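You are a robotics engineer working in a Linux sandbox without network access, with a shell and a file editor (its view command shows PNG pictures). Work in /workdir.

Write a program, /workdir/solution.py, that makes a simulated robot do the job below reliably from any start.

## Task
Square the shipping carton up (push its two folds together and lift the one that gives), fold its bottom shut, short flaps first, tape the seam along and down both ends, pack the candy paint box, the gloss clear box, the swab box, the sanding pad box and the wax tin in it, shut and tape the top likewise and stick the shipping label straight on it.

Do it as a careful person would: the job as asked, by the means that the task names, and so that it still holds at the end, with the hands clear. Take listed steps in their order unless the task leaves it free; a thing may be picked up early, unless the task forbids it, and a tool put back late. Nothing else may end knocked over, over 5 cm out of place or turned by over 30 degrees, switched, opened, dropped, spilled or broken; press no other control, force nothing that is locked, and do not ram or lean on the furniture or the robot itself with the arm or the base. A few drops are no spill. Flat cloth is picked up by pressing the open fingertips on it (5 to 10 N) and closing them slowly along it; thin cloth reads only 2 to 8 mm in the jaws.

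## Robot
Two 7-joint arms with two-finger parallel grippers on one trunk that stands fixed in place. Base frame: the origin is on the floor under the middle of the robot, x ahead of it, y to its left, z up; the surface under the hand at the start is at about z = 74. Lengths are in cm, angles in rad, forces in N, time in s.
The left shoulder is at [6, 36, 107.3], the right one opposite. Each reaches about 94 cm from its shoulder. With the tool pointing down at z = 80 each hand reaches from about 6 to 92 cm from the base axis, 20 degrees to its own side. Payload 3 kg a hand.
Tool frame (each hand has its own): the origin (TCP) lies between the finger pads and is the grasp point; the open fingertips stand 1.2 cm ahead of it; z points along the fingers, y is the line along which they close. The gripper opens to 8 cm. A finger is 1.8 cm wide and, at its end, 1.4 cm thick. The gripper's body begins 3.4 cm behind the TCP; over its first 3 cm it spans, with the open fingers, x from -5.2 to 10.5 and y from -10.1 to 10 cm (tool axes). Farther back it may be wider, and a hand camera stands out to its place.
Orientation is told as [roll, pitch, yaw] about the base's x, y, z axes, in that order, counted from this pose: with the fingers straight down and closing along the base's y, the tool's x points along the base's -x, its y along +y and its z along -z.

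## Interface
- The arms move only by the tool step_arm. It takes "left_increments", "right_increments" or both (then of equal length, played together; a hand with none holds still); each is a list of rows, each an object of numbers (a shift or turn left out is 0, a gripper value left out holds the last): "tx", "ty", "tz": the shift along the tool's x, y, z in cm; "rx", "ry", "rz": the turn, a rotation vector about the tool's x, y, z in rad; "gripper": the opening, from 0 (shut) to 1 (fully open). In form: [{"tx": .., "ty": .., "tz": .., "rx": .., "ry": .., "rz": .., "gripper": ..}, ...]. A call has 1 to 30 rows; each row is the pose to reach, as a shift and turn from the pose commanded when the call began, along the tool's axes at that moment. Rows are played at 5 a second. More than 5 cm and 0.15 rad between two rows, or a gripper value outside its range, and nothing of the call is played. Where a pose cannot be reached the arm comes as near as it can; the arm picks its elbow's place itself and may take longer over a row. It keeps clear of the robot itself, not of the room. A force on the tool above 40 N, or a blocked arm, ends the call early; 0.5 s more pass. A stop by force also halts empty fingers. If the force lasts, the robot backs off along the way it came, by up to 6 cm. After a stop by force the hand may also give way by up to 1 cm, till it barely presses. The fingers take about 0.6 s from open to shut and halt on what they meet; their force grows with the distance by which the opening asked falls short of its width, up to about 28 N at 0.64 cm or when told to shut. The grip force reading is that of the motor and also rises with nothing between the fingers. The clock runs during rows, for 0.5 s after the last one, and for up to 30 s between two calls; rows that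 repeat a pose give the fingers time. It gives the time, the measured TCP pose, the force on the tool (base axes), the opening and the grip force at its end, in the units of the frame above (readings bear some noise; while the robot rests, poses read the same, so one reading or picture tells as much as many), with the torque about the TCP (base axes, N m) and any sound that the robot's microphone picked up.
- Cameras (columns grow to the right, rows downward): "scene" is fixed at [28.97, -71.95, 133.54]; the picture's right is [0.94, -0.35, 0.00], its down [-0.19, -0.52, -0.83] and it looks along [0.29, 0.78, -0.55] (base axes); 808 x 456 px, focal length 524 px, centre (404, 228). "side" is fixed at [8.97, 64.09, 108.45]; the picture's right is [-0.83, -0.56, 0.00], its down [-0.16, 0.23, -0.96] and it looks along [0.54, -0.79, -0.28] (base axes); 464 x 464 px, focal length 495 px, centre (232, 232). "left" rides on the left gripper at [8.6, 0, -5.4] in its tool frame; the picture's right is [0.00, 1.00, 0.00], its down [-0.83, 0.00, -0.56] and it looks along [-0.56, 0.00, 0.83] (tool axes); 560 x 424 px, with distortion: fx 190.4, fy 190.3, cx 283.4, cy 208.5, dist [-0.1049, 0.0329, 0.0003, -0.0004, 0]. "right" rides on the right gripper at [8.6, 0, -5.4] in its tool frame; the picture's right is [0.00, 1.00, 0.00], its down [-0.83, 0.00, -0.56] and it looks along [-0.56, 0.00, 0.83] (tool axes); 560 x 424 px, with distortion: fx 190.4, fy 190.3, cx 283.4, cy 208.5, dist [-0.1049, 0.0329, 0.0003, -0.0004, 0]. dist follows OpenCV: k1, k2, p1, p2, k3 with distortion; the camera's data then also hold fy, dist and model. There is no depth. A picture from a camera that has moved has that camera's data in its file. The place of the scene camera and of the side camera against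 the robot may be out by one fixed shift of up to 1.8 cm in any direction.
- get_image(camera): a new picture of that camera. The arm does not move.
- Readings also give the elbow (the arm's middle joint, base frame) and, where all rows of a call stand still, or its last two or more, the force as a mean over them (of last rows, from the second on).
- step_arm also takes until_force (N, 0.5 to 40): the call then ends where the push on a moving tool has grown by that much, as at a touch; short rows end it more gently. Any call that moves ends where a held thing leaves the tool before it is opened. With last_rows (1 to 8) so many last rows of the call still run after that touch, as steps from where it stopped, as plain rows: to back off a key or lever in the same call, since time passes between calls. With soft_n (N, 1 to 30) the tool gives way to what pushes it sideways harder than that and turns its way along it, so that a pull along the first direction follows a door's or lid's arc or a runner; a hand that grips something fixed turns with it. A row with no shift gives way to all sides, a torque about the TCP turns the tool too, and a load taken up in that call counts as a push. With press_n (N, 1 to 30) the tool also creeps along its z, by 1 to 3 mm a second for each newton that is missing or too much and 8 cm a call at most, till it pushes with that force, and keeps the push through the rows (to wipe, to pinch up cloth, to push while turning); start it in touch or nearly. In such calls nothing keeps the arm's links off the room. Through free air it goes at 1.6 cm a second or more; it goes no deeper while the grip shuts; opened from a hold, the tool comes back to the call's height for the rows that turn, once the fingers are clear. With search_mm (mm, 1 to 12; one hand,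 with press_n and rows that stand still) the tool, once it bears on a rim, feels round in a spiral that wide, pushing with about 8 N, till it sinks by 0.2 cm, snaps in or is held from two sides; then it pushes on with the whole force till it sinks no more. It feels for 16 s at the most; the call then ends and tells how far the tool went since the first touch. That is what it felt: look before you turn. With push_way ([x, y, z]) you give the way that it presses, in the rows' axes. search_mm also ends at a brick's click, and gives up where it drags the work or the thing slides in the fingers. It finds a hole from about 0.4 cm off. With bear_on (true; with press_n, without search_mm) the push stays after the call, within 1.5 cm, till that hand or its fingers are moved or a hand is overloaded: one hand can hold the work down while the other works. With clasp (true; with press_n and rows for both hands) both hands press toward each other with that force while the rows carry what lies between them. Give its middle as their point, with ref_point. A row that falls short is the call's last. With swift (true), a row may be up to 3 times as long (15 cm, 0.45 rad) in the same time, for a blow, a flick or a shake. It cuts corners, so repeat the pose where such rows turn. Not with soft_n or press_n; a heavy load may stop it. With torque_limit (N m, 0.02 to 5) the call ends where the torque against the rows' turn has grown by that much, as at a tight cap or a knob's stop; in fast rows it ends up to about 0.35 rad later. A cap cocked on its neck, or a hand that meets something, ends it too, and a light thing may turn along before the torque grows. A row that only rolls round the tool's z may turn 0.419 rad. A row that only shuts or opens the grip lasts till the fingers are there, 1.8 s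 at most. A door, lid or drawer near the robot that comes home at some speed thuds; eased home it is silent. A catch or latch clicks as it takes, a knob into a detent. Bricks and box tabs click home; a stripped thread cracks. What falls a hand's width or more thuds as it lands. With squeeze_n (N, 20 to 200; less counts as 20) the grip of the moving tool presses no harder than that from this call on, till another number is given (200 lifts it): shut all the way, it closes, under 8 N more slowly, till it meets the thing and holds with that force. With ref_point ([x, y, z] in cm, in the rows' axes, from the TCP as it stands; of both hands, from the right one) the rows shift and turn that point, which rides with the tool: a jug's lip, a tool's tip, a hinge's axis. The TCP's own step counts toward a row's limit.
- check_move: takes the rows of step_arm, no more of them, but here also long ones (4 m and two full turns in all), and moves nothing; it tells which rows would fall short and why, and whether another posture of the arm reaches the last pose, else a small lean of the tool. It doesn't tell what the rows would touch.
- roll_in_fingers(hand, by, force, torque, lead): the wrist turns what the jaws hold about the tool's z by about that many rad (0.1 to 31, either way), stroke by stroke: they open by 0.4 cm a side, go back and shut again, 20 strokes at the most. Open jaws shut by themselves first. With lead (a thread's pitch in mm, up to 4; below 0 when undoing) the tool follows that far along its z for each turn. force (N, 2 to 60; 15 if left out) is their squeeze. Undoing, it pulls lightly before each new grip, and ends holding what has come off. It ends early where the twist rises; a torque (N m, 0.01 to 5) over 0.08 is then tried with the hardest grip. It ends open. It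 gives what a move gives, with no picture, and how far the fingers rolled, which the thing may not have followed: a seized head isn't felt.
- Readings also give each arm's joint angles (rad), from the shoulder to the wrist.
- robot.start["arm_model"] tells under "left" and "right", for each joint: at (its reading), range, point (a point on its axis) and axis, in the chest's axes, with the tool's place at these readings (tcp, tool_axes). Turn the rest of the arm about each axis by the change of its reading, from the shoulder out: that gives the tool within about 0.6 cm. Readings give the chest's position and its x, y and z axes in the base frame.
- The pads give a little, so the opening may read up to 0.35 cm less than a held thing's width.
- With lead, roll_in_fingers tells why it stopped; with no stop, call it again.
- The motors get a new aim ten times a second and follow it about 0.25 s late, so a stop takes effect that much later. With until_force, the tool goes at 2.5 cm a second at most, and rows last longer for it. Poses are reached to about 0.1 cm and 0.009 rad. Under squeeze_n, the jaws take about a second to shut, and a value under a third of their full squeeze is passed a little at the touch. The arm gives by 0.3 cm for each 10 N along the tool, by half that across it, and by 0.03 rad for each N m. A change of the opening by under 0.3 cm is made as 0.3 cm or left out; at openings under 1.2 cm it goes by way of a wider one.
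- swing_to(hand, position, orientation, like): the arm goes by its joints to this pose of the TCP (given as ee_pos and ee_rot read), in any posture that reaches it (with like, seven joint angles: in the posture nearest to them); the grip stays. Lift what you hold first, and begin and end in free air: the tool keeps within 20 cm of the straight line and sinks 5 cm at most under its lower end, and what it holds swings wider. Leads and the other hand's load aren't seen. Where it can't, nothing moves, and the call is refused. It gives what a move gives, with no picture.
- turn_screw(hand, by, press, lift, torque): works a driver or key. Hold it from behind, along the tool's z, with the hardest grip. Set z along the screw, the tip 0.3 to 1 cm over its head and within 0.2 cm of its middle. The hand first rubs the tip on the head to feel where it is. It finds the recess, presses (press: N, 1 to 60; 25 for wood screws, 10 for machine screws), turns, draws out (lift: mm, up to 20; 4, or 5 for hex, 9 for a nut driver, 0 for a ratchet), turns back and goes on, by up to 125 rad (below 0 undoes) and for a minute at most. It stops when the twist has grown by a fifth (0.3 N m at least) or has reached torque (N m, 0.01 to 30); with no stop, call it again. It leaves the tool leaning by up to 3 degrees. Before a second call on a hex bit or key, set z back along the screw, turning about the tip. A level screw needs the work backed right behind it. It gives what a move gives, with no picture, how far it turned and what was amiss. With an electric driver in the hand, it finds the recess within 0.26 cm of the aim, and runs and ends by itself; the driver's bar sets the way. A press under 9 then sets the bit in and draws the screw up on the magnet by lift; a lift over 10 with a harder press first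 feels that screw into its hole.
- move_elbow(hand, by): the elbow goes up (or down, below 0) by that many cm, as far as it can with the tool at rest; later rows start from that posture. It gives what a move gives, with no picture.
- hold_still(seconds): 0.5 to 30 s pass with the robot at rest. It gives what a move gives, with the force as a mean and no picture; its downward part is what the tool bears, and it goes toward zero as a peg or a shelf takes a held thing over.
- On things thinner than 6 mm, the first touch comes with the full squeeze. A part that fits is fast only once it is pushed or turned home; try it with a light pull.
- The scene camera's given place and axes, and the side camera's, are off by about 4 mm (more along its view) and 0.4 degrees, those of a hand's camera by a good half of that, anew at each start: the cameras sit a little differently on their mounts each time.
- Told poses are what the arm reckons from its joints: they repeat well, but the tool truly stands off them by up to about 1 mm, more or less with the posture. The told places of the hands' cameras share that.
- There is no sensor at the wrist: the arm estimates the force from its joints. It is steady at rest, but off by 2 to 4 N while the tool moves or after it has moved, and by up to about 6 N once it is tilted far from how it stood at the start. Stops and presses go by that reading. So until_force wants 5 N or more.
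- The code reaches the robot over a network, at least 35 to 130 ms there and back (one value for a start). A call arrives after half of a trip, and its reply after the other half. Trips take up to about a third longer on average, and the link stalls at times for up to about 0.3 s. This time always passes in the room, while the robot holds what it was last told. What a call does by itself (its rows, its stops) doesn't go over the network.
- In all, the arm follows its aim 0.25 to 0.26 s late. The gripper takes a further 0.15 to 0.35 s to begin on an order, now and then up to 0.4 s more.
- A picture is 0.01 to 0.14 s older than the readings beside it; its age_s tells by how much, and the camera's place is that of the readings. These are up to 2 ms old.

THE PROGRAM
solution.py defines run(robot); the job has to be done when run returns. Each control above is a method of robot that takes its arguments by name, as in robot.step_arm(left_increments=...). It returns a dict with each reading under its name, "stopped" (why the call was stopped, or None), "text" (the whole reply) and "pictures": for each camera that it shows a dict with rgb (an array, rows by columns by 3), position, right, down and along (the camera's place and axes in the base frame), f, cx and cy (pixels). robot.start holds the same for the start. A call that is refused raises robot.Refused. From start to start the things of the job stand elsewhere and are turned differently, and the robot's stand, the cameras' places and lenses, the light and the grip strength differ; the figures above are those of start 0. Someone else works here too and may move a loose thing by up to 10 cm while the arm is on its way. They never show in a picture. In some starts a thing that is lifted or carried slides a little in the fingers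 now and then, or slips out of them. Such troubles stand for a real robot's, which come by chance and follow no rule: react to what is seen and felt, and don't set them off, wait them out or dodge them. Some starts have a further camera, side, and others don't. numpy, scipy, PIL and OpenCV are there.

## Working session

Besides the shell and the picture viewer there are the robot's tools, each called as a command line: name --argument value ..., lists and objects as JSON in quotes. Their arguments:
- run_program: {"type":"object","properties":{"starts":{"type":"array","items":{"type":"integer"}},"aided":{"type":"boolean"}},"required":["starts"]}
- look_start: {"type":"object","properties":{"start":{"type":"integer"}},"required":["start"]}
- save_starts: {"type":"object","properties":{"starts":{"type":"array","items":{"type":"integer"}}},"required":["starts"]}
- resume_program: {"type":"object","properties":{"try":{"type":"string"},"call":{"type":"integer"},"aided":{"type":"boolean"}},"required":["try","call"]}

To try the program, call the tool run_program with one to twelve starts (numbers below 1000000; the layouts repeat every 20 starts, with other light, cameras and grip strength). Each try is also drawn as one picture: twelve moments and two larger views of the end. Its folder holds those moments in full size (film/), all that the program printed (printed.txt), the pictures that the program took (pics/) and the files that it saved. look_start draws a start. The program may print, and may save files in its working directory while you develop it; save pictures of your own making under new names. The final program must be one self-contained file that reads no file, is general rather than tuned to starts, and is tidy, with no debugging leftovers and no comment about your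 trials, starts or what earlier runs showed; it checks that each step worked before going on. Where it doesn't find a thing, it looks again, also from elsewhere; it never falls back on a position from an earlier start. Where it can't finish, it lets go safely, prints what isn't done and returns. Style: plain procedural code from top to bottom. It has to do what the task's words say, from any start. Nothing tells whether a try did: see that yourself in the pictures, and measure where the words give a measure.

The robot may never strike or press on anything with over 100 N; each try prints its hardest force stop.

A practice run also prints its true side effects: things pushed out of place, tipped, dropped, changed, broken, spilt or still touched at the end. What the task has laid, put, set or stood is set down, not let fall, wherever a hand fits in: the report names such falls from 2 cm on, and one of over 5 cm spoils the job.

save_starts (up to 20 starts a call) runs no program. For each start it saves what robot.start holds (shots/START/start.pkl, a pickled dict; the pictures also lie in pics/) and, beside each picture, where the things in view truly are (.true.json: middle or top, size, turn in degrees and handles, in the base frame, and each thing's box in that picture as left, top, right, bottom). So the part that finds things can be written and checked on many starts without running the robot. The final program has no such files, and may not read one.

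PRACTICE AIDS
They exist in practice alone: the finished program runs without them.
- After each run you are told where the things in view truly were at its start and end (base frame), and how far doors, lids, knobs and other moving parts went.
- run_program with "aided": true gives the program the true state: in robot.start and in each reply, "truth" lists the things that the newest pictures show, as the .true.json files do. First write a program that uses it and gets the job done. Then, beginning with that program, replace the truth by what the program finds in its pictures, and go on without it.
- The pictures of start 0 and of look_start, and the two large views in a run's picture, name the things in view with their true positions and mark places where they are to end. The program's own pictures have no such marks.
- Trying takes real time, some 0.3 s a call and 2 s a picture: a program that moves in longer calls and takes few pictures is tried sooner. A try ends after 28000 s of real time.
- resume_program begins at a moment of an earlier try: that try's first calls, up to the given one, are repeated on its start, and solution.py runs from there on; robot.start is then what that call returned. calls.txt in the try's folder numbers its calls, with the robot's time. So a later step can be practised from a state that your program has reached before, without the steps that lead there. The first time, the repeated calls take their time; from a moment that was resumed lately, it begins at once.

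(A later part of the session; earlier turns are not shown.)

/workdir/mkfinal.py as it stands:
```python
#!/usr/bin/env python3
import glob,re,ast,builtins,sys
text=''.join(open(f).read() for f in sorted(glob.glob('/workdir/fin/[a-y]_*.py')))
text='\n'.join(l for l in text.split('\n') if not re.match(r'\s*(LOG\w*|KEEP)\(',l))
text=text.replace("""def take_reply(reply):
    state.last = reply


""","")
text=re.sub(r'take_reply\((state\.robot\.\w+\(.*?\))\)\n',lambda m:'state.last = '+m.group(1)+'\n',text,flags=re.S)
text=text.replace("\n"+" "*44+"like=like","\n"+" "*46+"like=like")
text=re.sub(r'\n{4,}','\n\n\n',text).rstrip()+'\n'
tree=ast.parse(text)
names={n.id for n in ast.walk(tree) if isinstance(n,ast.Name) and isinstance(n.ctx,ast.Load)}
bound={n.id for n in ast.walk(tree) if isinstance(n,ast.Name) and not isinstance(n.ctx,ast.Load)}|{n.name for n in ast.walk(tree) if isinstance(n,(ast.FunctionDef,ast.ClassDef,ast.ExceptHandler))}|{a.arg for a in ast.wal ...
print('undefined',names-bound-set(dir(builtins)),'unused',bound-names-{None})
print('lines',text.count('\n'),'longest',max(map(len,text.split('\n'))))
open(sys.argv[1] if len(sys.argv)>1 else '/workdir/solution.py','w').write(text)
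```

```bash
cd /workdir && W=150 ./sum.py 4; for d in runs/104_*; do grep "^mount\|^bias" $d/log.txt | tr '\n' ' '; echo;  grep "near\| match [^w]" $d/log.txt | sed 's/.* \([a-z]*\) near.*err/\1/; s/ match //; s/, /,/g' | tr '\n' ' '; echo; done
```

```text
== 104_start106
[square carton up 0.0] v6 the carton 40 [44.7,-23.6,-0.4] q .27 .31 .36 .44 .34 .32 .30 .30 .27 err [0.1,1.4,-0.4] [38.9] bB=0 bT=0 lB=0 lT=0 rB=0
[pack gloss clear box 690.6] !! stopped in row 5 (left hand): touch
  !! stopped in row 8 (left hand): touch
  !! stopped in row 14 (left hand): touch
  EXC follow < move < grip < pack changed by as much as was asked; the commanded pose now lies on the row's line,as far along as the tool got")
[stick label on 1279.5] !! stopped in row 2 (right hand): the force on the tool passed its limit at 40 N (the readings are from after the stop)
  label end [-4.3,-2.5,0.0] yaw -0.9 tilt 0 z [84.5,84.5]
  ## end 1439.6
  > The carton is packed, taped and labelled.
== 104_start41
[square carton up 0.0] v6 the carton 40 [44.4,-23.8,-0.5] q .27 .32 .37 .45 .32 .31 .27 .27 .23 err [-0.0,1.5,-0.5] [38.8] bB=0 bT=0 lB=0 lT=0 rB=-0
[pack gloss clear box 718.1] !! stopped in row 30 (left hand): touch
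[stick label on 1239.7] label end [-4.0,-2.5,0.0] yaw 0.1 tilt 0 z [84.5,84.5]
  ## end 1404.2
  > The carton is packed, taped and labelled.
== 104_start42
[square carton up 0.0] v6 the carton 40 [44.4,-23.4,-1.0] q .27 .31 .34 .46 .32 .31 .29 .31 .29 err [-0.2,1.8,-1.0] [39.4] bB=0 bT=0 lB=0 lT=0 rB=0
[pack gloss clear box 693.4] !! stopped in row 30 (left hand): touch
[stick label on 1198.1] label end [-3.9,-2.7,0.0] yaw 0.9 tilt 0 z [84.5,84.5]
  ## end 1356.7
  > The carton is packed, taped and labelled.
== 104_start45
[square carton up 0.0] v6 the carton 40 [45.2,-23.0,-0.1] q .27 .32 .35 .47 .36 .33 .32 .30 .28 err [0.0,1.9,-0.1] [39.6] bB=0 bT=0 lB=0 lT=0 rB=-0
[pack candy paint box 659.6] !! stopped in row 4 (left hand): the held thing left the tool
  EXC follow < move < pack < attempt arly: stopped in row 4 (left hand): the held thing left the tool; the commanded pose is now the measured one')
[pack gloss clear box 759.2] !! stopped in row 30 (left hand): touch
[tape top 1087.8] !! stopped in row 5 (right hand): the held thing left the tool
[stick label on 1329.0] label end [-4.0,-2.6,0.0] yaw -0.0 tilt 0 z [84.5,84.5]
  ## end 1498.5
  > The carton is packed, taped and labelled.
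mount left [-0.52, -0.26, 0.42] [0.72, 0.62] mount right [0.31, 0.24, -0.13] [0.63, 0.72] bias [-0.01, 0.12, 0.33] bias [0.01, -0.1, 0.07] bias [0.04, -0.2, -0.13] 
gun [0.6,0.2,0.4] box [0.1,0.0,-0.1] red [0.0,0.1,1.0] 0.73 box [0.1,-0.0,1.1] box [0.0,-0.0,0.5] box [0.0,0.1,0.5] blue [-0.1,-0.1,0.6] 0.81 box [0.1,0.0,0.1] green [-0.0,0.0,0.4] 0.63 box [0.1,-0.0,0.2] yellow [0.2,-0.1,0.0] 0.65 tin [0.1,0.1,0.0] grey [0.3,0.3,0.0] 0.79 gun [0.6,0.2,0.4] label [0.0,-0.1,-0.0] 
mount left [0.18, -0.05, 0.1] [0.69, 0.63] mount right [-0.13, 0.07, -0.05] [0.63, 0.72] bias [0.14, 0.28, -0.14] bias [0.0, -0.21, 0.26] bias [0.01, -0.34, 0.34] 
gun [0.5,0.1,-0.4] box [-0.2,0.0,0.1] box [-0.2,-0.0,0.4] red [0.0,0.1,0.3] 0.73 box [0.1,-0.0,-0.6] blue [0.0,-0.1,0.3] 0.76 box [-0.1,-0.0,-0.2] green [-0.0,0.0,0.0] 0.61 box [0.2,-0.0,-0.2] yellow [0.0,-0.1,-0.4] 0.78 tin [0.1,0.1,0.0] grey [0.3,0.2,0.0] 0.77 gun [0.5,0.1,-0.1] label [-0.0,-0.1,0.4] 
mount left [-0.6, 0.07, 0.33] [0.67, 0.62] mount right [0.04, 0.18, -0.61] [0.65, 0.66] bias [0.08, 0.02, -0.14] bias [0.14, -0.28, 0.54] bias [0.15, -0.37, 0.53] 
gun [0.1,0.2,0.0] box [-0.1,0.0,-0.2] red [0.0,0.0,0.3] 0.77 box [-0.2,0.0,-0.2] blue [0.1,0.0,-0.6] 0.81 box [-0.1,0.0,-0.3] green [0.0,0.0,0.0] 0.64 box [-0.1,0.1,-0.5] yellow [0.1,-0.1,0.8] 0.78 tin [-0.1,0.0,0.0] grey [0.2,0.2,0.0] 0.81 gun [0.0,0.1,-0.5] label [-0.1,-0.1,-0.8] 
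mount left [0.18, 0.15, -0.31] [0.65, 0.64] mount right [-0.13, -0.17, -0.13] [0.62, 0.71] bias [0.14, -0.08, 0.14] bias [0.16, -0.45, -0.26] bias [0.17, -0.49, -0.34] 
gun [0.3,0.1,0.9] box [-0.1,0.1,0.0] red [0.0,0.1,0.6] 0.63 box [-0.1,0.0,-0.7] red [0.0,0.1,0.6] 0.63 box [0.1,0.2,0.0] blue [0.0,0.0,0.0] 0.8 box [-0.1,0.1,-1.0] green [0.0,0.1,2.0] 0.61 box [0.2,0.2,0.0] yellow [0.0,-0.0,0.4] 0.82 tin [0.0,0.2,0.0] grey [0.1,0.1,0.0] 0.81 gun [0.2,0.1,0.9] gun [0.3,0.1,0.3] label [-0.0,0.2,0.2] 
```

```bash
cd /workdir && ./mkfinal.py && wc -l solution.py && sed -n 1,400p solution.py
```

```text
undefined set() unused {'_', 'run'}
lines 1544 longest 126
1544 solution.py
"""Set up a shipping carton, pack it, tape it shut and label it, with two arms.

Lengths are in cm and angles in degrees. A pose is (position, axes), the axes being the columns of a matrix.
A place is (x, y, yaw). On the carton, across is away from the robot and along follows the seam to the left.
"""
from types import SimpleNamespace

import cv2
import numpy as np
from scipy.spatial.transform import Rotation

X, Y, Z = np.eye(3)
HANDS = ('left', 'right')
TABLE = 74.0
TIP = 1.2                    # fingertips ahead of the TCP
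FINGER = 0.9                 # half the width of a finger
CAMERA = 8.6                 # the hand camera's place along the tool's x

LONG, SHORT, WALL, FLAP, CARD = 24.0, 17.0, 10.1, 8.6, 0.35
HINGE_LONG, HINGE_SHORT = 12.15, 8.65    # from the carton's middle to the middle planes of its walls
HALF_SHUT = 50                           # the angle to which folded long flaps spring back
TOP_INVERTED, TOP_UPRIGHT = 92.9, 84.5   # the shut flaps, with the carton on its open flaps and on its bottom

# The tape gun, from the middle of its handle: forward, towards the roll, and along the roll's axis.
GUN_GRIP, GUN_ROLLER = np.array([5.0, 0.0, 0.8]), np.array([23.4, -3.45, 0.0])
GUN_HEIGHT, GUN_WIDTH = 76.9, 2.2        # the lying gun's handle
TAPE_SHOWS = 0.08                        # the least contrast of tape on card
LABEL, LABEL_HEIGHT = 11.4, 81.5         # the label's length, and its height on the feeder
LABEL_END = 3.3, -4.1                    # where its free end goes, along and across the carton

# The goods in the order of packing. They form a narrow stack that the short flaps can swing past.
# stowed: along, across and height above the carton's floor, the hand's place across, its lean along and its pitch across.
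BOARD, FLOOR = 74.8, 74.7
GOODS = [SimpleNamespace(name=name, colour=colour, size=size, stowed=stowed) for name, colour, size, stowed in (
    ('candy paint box', 'red', (10.4, 4.0, 3.8), (2.7, 2.8, -0.25, 2.8, 7, 0)),
    ('gloss clear box', 'blue', (10.4, 4.0, 3.8), (-2.2, -2.4, -0.25, -3.9, -2, 8)),
    ('swab box', 'green', (8.0, 4.5, 2.2), (0.4, 4.2, 3.7, 3.0, 0, 0)),
    ('sanding pad box', 'yellow', (7.4, 5.2, 3.0), (-0.2, -4.45, 3.7, -3.0, 0, 0)),
    ('wax tin', 'grey', (5.2, 5.2, 2.6), (0.4, 3.0, 5.95, 3.0, 0, 0)))]

# Where there is room for both hands: for the flat carton, for folding, packing and taping, and for labelling.
FLAT_SPOT, STATION, LABEL_SPOT = np.array([[44.5, -15.0, 0.0], [51.0, -10.0, 10.0], [50.0, -5.5, 0.0]])

# A free lane in which the tape gun can be tipped over after it has slipped.
GUN_LANE = np.array([49.0, -57.0, 45.0])

# The parts of the bench that are searched for the goods, the tape gun and the label.
GOODS_AREA, GUN_AREA, LABEL_AREA = np.array([[50.0, 19.5, 0.0], [41.0, -48.0, 0.0], [69.0, -28.5, 0.0]])

# Arm postures (joint angles) from which the moves that follow stay within the joints' ranges.
POSTURES = {
    'left down': [0.09, 0.06, 0.03, 2.21, 0.0, 0.87, 0.12],
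    'right down': [0.2, -0.02, 0.13, 2.07, 0.0, 1.1, 0.32],
    'left clasp': [0.49, 0.2, 0.08, 2.32, 1.76, 0.88, 0.68],
    'right clasp': [0.03, 0.06, -0.39, 2.44, 1.05, 1.45, 0.59],
    'left at front flap': [0.38, -0.5, 0.6, 2.7, -0.1, 0.7, -0.35],
    'right at back flap': [-0.3, 0.74, 0.75, 1.2, -0.4, 1.72, -1.35],
    'left on flaps': [0.47, -0.03, 0.2, 2.18, 0.38, 0.7, -0.89],
    'left over gun': [0.06, 0.61, 0.59, 1.63, 0.0, 1.32, -2.35],
    'right elbow out': [-2.03, -0.14, 1.86, 2.5, 0.15, -0.21, -1.15],
    'right at gun': [-2.2, 0.75, 1.55, 2.72, -1.6, 0.3, -2.5],
    'right taping high': [-1.89, 1.2, 1.35, 2.5, -1.95, 0.0, 1.25],
    'right taping low': [-1.74, 1.31, 1.18, 2.37, -2.36, -0.05, 1.56],
    'right gun hanging': [-2.4, 1.5, 1.84, 2.6, -0.8, 1.0, -0.76],
    'right at label': [-0.56, 0.08, 0.71, 2.51, -2.75, 0.4, 1.25],
    'right labelling': [-1.37, 1.3, 1.51, 2.53, -0.7, 0.7, -2.64],
}

state = SimpleNamespace()


class Trouble(Exception):
    """A step that did not work."""


# ---------------------------------------------------------------- geometry

def sin(degrees):
    return np.sin(np.radians(degrees))


def cos(degrees):
    return np.cos(np.radians(degrees))


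def unit(vector):
    return np.asarray(vector, float) / np.linalg.norm(vector)


def rot(axis, degrees):
    return Rotation.from_rotvec(unit(axis) * np.radians(degrees)).as_matrix()


def axes(z, x):
    """Tool axes with the fingers along z and the camera towards x."""
    z = unit(z)
    x = unit(x - z * (x @ z))
    return np.column_stack([x, np.cross(z, x), z])


DOWN = axes(-Z, -X)


def at_height(point, z):
    return np.array([point[0], point[1], z])


def shifted(pose, by):
    return pose[0] + by, pose[1]


def raised(poses, by):
    return {hand: shifted(pose, Z * by) for hand, pose in poses.items()}


def tip_at(point, turn, edge=0):
    """The pose that puts the fingertips (edge: -1 or 1 for their edges along the tool's x) at a point."""
    return point - turn @ [edge * FINGER, 0, TIP], turn


def between(start, end, share):
    twist = Rotation.from_matrix(start[1].T @ end[1]).as_rotvec()
    return start[0] + (end[0] - start[0]) * share, start[1] @ Rotation.from_rotvec(twist * share).as_matrix()


def apart(one, other):
    """The distance (cm) and the turn (rad) between two poses."""
    return np.linalg.norm(other[0] - one[0]), Rotation.from_matrix(one[1].T @ other[1]).magnitude()


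# ---------------------------------------------------------------- moving the arms

def measured(hand):
    turn = Rotation.from_euler('xyz', state.last[hand + '_ee_rot']).as_matrix()
    return np.array(state.last[hand + '_ee_pos']), turn @ DOWN


def force(hand):
    return np.array(state.last[hand + '_wrist_force'])


def opening(hand):
    return state.last[hand + '_gripper_width']


def rows_through(waypoints, step, turn):
    """Fill a list of {hand: pose} with poses in between, so that no row is longer than step and turn."""
    rows, now = [], dict(state.aim)
    for goal in waypoints:
        gaps = [apart(now[hand], pose) for hand, pose in goal.items()]
        count = max(1, int(np.ceil(max(max(far / step, twist / turn) for far, twist in gaps) - 1e-6)))
        rows += [{hand: between(now[hand], pose, k / count) for hand, pose in goal.items()}
                 for k in range(1, count + 1)]
        now.update(goal)
    return rows


def follow(waypoints, grip=None, step=4.0, turn=0.14, may_stop=False, **options):
    """Move one hand or both through waypoints, with the fingers opened to grip (cm). True if they got there."""
    rows = rows_through(waypoints, step, turn)
    for first in range(0, len(rows), 30):
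        part, increments = rows[first:first + 30], {}
        for hand in part[0]:
            origin, frame = state.aim[hand]
            increments[hand + '_increments'] = []
            for row in part:
                values = [*frame.T @ (row[hand][0] - origin), *Rotation.from_matrix(frame.T @ row[hand][1]).as_rotvec()]
                increment = dict(zip(('tx', 'ty', 'tz', 'rx', 'ry', 'rz'), map(float, values)))
                if grip is not None:
                    increment['gripper'] = float(min(1.0, grip / 8))
                increments[hand + '_increments'].append(increment)
        state.last = state.robot.step_arm(**increments, **options)
        state.aim.update(part[-1])
        stop = state.last['stopped']
        if stop or 'out of reach' in state.last['text']:
            state.aim.update({hand: measured(hand) for hand in part[0]})
            if not stop and all(np.less(apart(state.aim[hand], pose), (1.5, 0.1)).all() for hand, pose in part[-1].items()):
                continue
            if may_stop:
                return False
            raise Trouble('a move ended early: ' + (stop or 'out of reach'))
    return True


def move(hand, pose, **options):
    return follow([{hand: pose}], **options)


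def shift(hand, by, **options):
    return move(hand, shifted(state.aim[hand], by), **options)


def shift_both(left, right, **options):
    return follow([{'left': shifted(state.aim['left'], left), 'right': shifted(state.aim['right'], right)}], **options)


def move_exactly(hand, pose, **options):
    """Move through free air, then take out what earlier touches have left between aim and pose."""
    move(hand, pose, **options)
    state.aim[hand] = measured(hand)
    move(hand, pose)


def set_grip(hand, width):
    follow([{hand: state.aim[hand]}] * 7, grip=width, may_stop=True)


def wait(seconds):
    state.last = state.robot.hold_still(seconds=seconds)


def arm_pose(hand, joints):
    """The tool's pose at these joint angles, and its Jacobian (shifts in units of 30 cm)."""
    model = state.arms[hand]
    turn, offset, points, hinges = np.eye(3), np.zeros(3), [], []
    for point, axis, angle in zip(np.array(model['point']), np.array(model['axis']), joints - model['at']):
        points.append(turn @ point + offset)
        hinges.append(turn @ axis)
        joint = rot(axis, np.degrees(angle))
        offset, turn = offset + turn @ (point - joint @ point), turn @ joint
    tcp = turn @ model['tcp'] + offset
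    jacobian = np.vstack([np.cross(hinges, tcp - np.array(points)).T / 30, np.transpose(hinges)])
    tool = Rotation.from_matrix(turn @ np.transpose(model['tool_axes'])).as_matrix()
    return (tcp + state.last['chest position'], tool), jacobian


def joints_for(hand, joints, position, turn=None):
    """Joint angles near the given ones that bring the tool to a position and, if given, to these axes."""
    low, high = np.transpose(state.arms[hand]['range'])
    joints, margin = np.array(joints, float), 0.25 if turn is None else 0.08
    for _ in range(40):
        (tcp, tool), jacobian = arm_pose(hand, joints)
        error = (position - tcp) / 30
        if turn is not None:
            error = np.r_[error, Rotation.from_matrix(turn @ tool.T).as_rotvec()]
        jacobian = jacobian[:len(error)]
        change = jacobian.T @ np.linalg.solve(jacobian @ jacobian.T + 2e-3 * np.eye(len(error)), error)
        largest = np.abs(change).max()
        joints = np.clip(joints + change * min(1, 0.3 / (largest + 1e-9)), low + margin, high - margin)
        if largest < 1e-3:
            break
    return joints


def swing(hand, pose, joints):
    """Go by the joints to a pose. Where the arm finds no way, go a part of the way so and the rest in a line."""
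    now = np.array(state.last[hand + '_joint angles'])
    for share in 1, 0.9, 0.8, 0.65, 0.5, 0.3:
        like = now + (joints - now) * share
        position, turn = pose if share == 1 else arm_pose(hand, like)[0]
        orientation = Rotation.from_matrix(turn @ DOWN.T).as_euler('xyz')
        try:
            state.last = state.robot.swing_to(hand=hand, position=position.tolist(), orientation=orientation.tolist(),
                                              like=like.tolist())
        except state.robot.Refused:
            continue
        state.aim[hand] = measured(hand)
        if state.last['stopped']:
            raise Trouble('a swing ended early: ' + state.last['stopped'])
        if share == 1:
            return
        break
    move(hand, pose)


def straying(hand, start, end):
    """How far the TCP leaves the straight line when the joints go from start to end."""
    one, midway, other = (arm_pose(hand, joints)[0][0] for joints in (start, (start + end) / 2, end))
    return np.linalg.norm(midway - (one + other) / 2)


def travel(hand, pose, posture, rise=0.0, roll=0.0):
    """Go by the joints to a pose in a named posture (its last joint turned on by roll), on an arc rise high."""
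    start, origin = np.array(state.last[hand + '_joint angles']), measured(hand)[0]
    end = joints_for(hand, np.array(POSTURES[f'{hand} {posture}']) + np.radians(roll) * np.eye(7)[6], *pose)
    for hops in range(1 + int(np.abs(end - start).max() / 0.8), 12):
        stops = [joints_for(hand, start + (end - start) * share,
                            origin + (pose[0] - origin) * share + Z * rise * sin(180 * share))
                 for share in np.arange(1, hops) / hops]
        if max(straying(hand, *pair) for pair in zip([start] + stops, stops + [end])) < 3:
            break
    for joints in stops:
        swing(hand, arm_pose(hand, joints)[0], joints)
    swing(hand, pose, end)


def swing_elbow():
    """Bring the right arm into the posture between those with its elbow up and those with it out to the side."""
    travel('right', arm_pose('right', np.array(POSTURES['right elbow out']))[0], 'elbow out')


def park(hand, rise=4.0):
    """Bring a hand to its own side, fingers down, clear of the work."""
    if hand == 'right' and state.last['right_joint angles'][0] < -1.6:
        swing_elbow()
    travel(hand, (np.array([48.0, 36.0 if hand == 'left' else -44.0, 106.0]), DOWN), 'down', rise)


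def back_off(hand):
    """Draw a hand back from whatever it touches, and raise it."""
    state.aim[hand] = measured(hand)
    shift(hand, -state.aim[hand][1][:, 2] * 2, step=1, may_stop=True)
    shift(hand, Z * max(2.0, 104 - state.aim[hand][0][2]), step=2, may_stop=True)


def let_go(hand):
    """Set down on the bench whatever a parked hand still holds."""
    if opening(hand) > 1 and state.last[hand + '_gripper_force'] > 8:
        shift(hand, -Z * 30, step=1, until_force=6, may_stop=True)
        set_grip(hand, 8)
        back_off(hand)


# ---------------------------------------------------------------- matching outlines in the hand cameras' pictures

def ramp(values, low, high):
    return np.clip((values - low) / (high - low), 0, 1)


# How much a pixel is of a colour, from the logarithms of red / green, blue / green and its brightness.
COLOURS = {
    'card': lambda r, b, light: ramp(r - b, 0.17, 0.33) * ramp(r, 0.0, 0.08),
    'red': lambda r, b, light: ramp(r + b, 0.12, 0.4) * ramp(r, 0.1, 0.25),
    'blue': lambda r, b, light: ramp(b - r, 0.15, 0.45) * ramp(b, 0.0, 0.1),
    'green': lambda r, b, light: ramp(-r, 0.0, 0.38) * ramp(-b, -0.05, 0.05),
    'yellow': lambda r, b, light: ramp(-b - 1.5 * np.abs(r), 0.1, 0.4),
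    'grey': lambda r, b, light: ramp(np.hypot(r, b), 0.2, 0.1),
    'black': lambda r, b, light: ramp(-light, 0.1, 1.2),
    'white': lambda r, b, light: ramp(np.hypot(r, b), 0.25, 0.15) * ramp(np.percentile(light, 99.5) - light, 0.48, 0.17),
}


def log_colours(picture):
    return np.log(cv2.GaussianBlur(picture['rgb'].astype(np.float32), (0, 0), 0.7) + 4)


def grey_of(picture):
    """The colour that a camera gives the grey body of its own hand."""
    return np.median(log_colours(picture)[380:420, 100:460], axis=(0, 1))


def view_from(picture, grey, width):
    """A picture's true colours, the part that the hand (open by width) leaves free, and the camera's pose."""
    red, green, blue = np.moveaxis(log_colours(picture) - grey, 2, 0)
    rows, columns = np.indices(red.shape)
    free = (rows > 3) & (rows < np.where(np.abs(columns - picture['cx']) < 9 * width - 6, 352, 256))
    return SimpleNamespace(lens=picture, colours=(red - green, blue - green, (red + green + blue) / 3),
                           free=free.astype(np.float32), position=np.array(picture['position']),
                           frame=np.column_stack([picture['right'], picture['down'], picture['along']]))


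def look(hand, width=None):
    picture = state.robot.get_image(camera=hand)['pictures'][hand]
    view = view_from(picture, state.grey[hand], width or opening(hand))
    view.position += view.frame @ state.mount[hand]
    return view


def seen_from(view, origin, frame):
    """The same view, with its camera's pose told in another frame."""
    return SimpleNamespace(**vars(view) | {'position': (view.position - origin) @ frame, 'frame': frame.T @ view.frame})


def on_screen(view, points):
    """Where points fall on the plane one unit in front of the camera."""
    local = (points - view.position) @ view.frame
    return local[..., :2] / np.maximum(local[..., 2:], 0.5)


def sample(view, image, points):
    """An image's values where the camera sees these points (an array of n x m x 3), 0 outside it."""
    lens, flat = view.lens, on_screen(view, points)
    squared = (flat ** 2).sum(axis=-1, keepdims=True)
    bent = flat * (1 + lens['dist'][0] * squared + lens['dist'][1] * squared ** 2)
    pixels = np.clip(bent * [lens['f'], lens['fy']] + [lens['cx'], lens['cy']], -9, 9999)
    return cv2.remap(image, pixels.astype(np.float32), None, cv2.INTER_LINEAR)


def prism(outline, low, high):
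    """The faces of an upright prism."""
    bottom, top = (np.array([[*corner, z] for corner in outline]) for z in (low, high))
    return [bottom, top] + [np.array([bottom[k - 1], bottom[k], top[k], top[k - 1]]) for k in range(len(outline))]


def block(half_x, half_y, low, high, x=0.0, y=0.0):
    return prism([(x + u * half_x, y + v * half_y) for u, v in ((-1, -1), (1, -1), (1, 1), (-1, 1))], low, high)


def drum(radius, low, high, x=0.0, y=0.0):
    return prism([(x + radius * cos(angle), y + radius * sin(angle)) for angle in range(0, 360, 15)], low, high)


def placed(points, places):
    """Points (n x 3) turned and shifted to each of the places (x, y, yaw)."""
    x, y, yaw = np.atleast_2d(places).T[..., None]
    u, v, w = points.T
    return np.stack([x + u * cos(yaw) - v * sin(yaw), y + u * sin(yaw) + v * cos(yaw), w + 0 * x], axis=-1)


def outline(view, faces, place, spacing):
```

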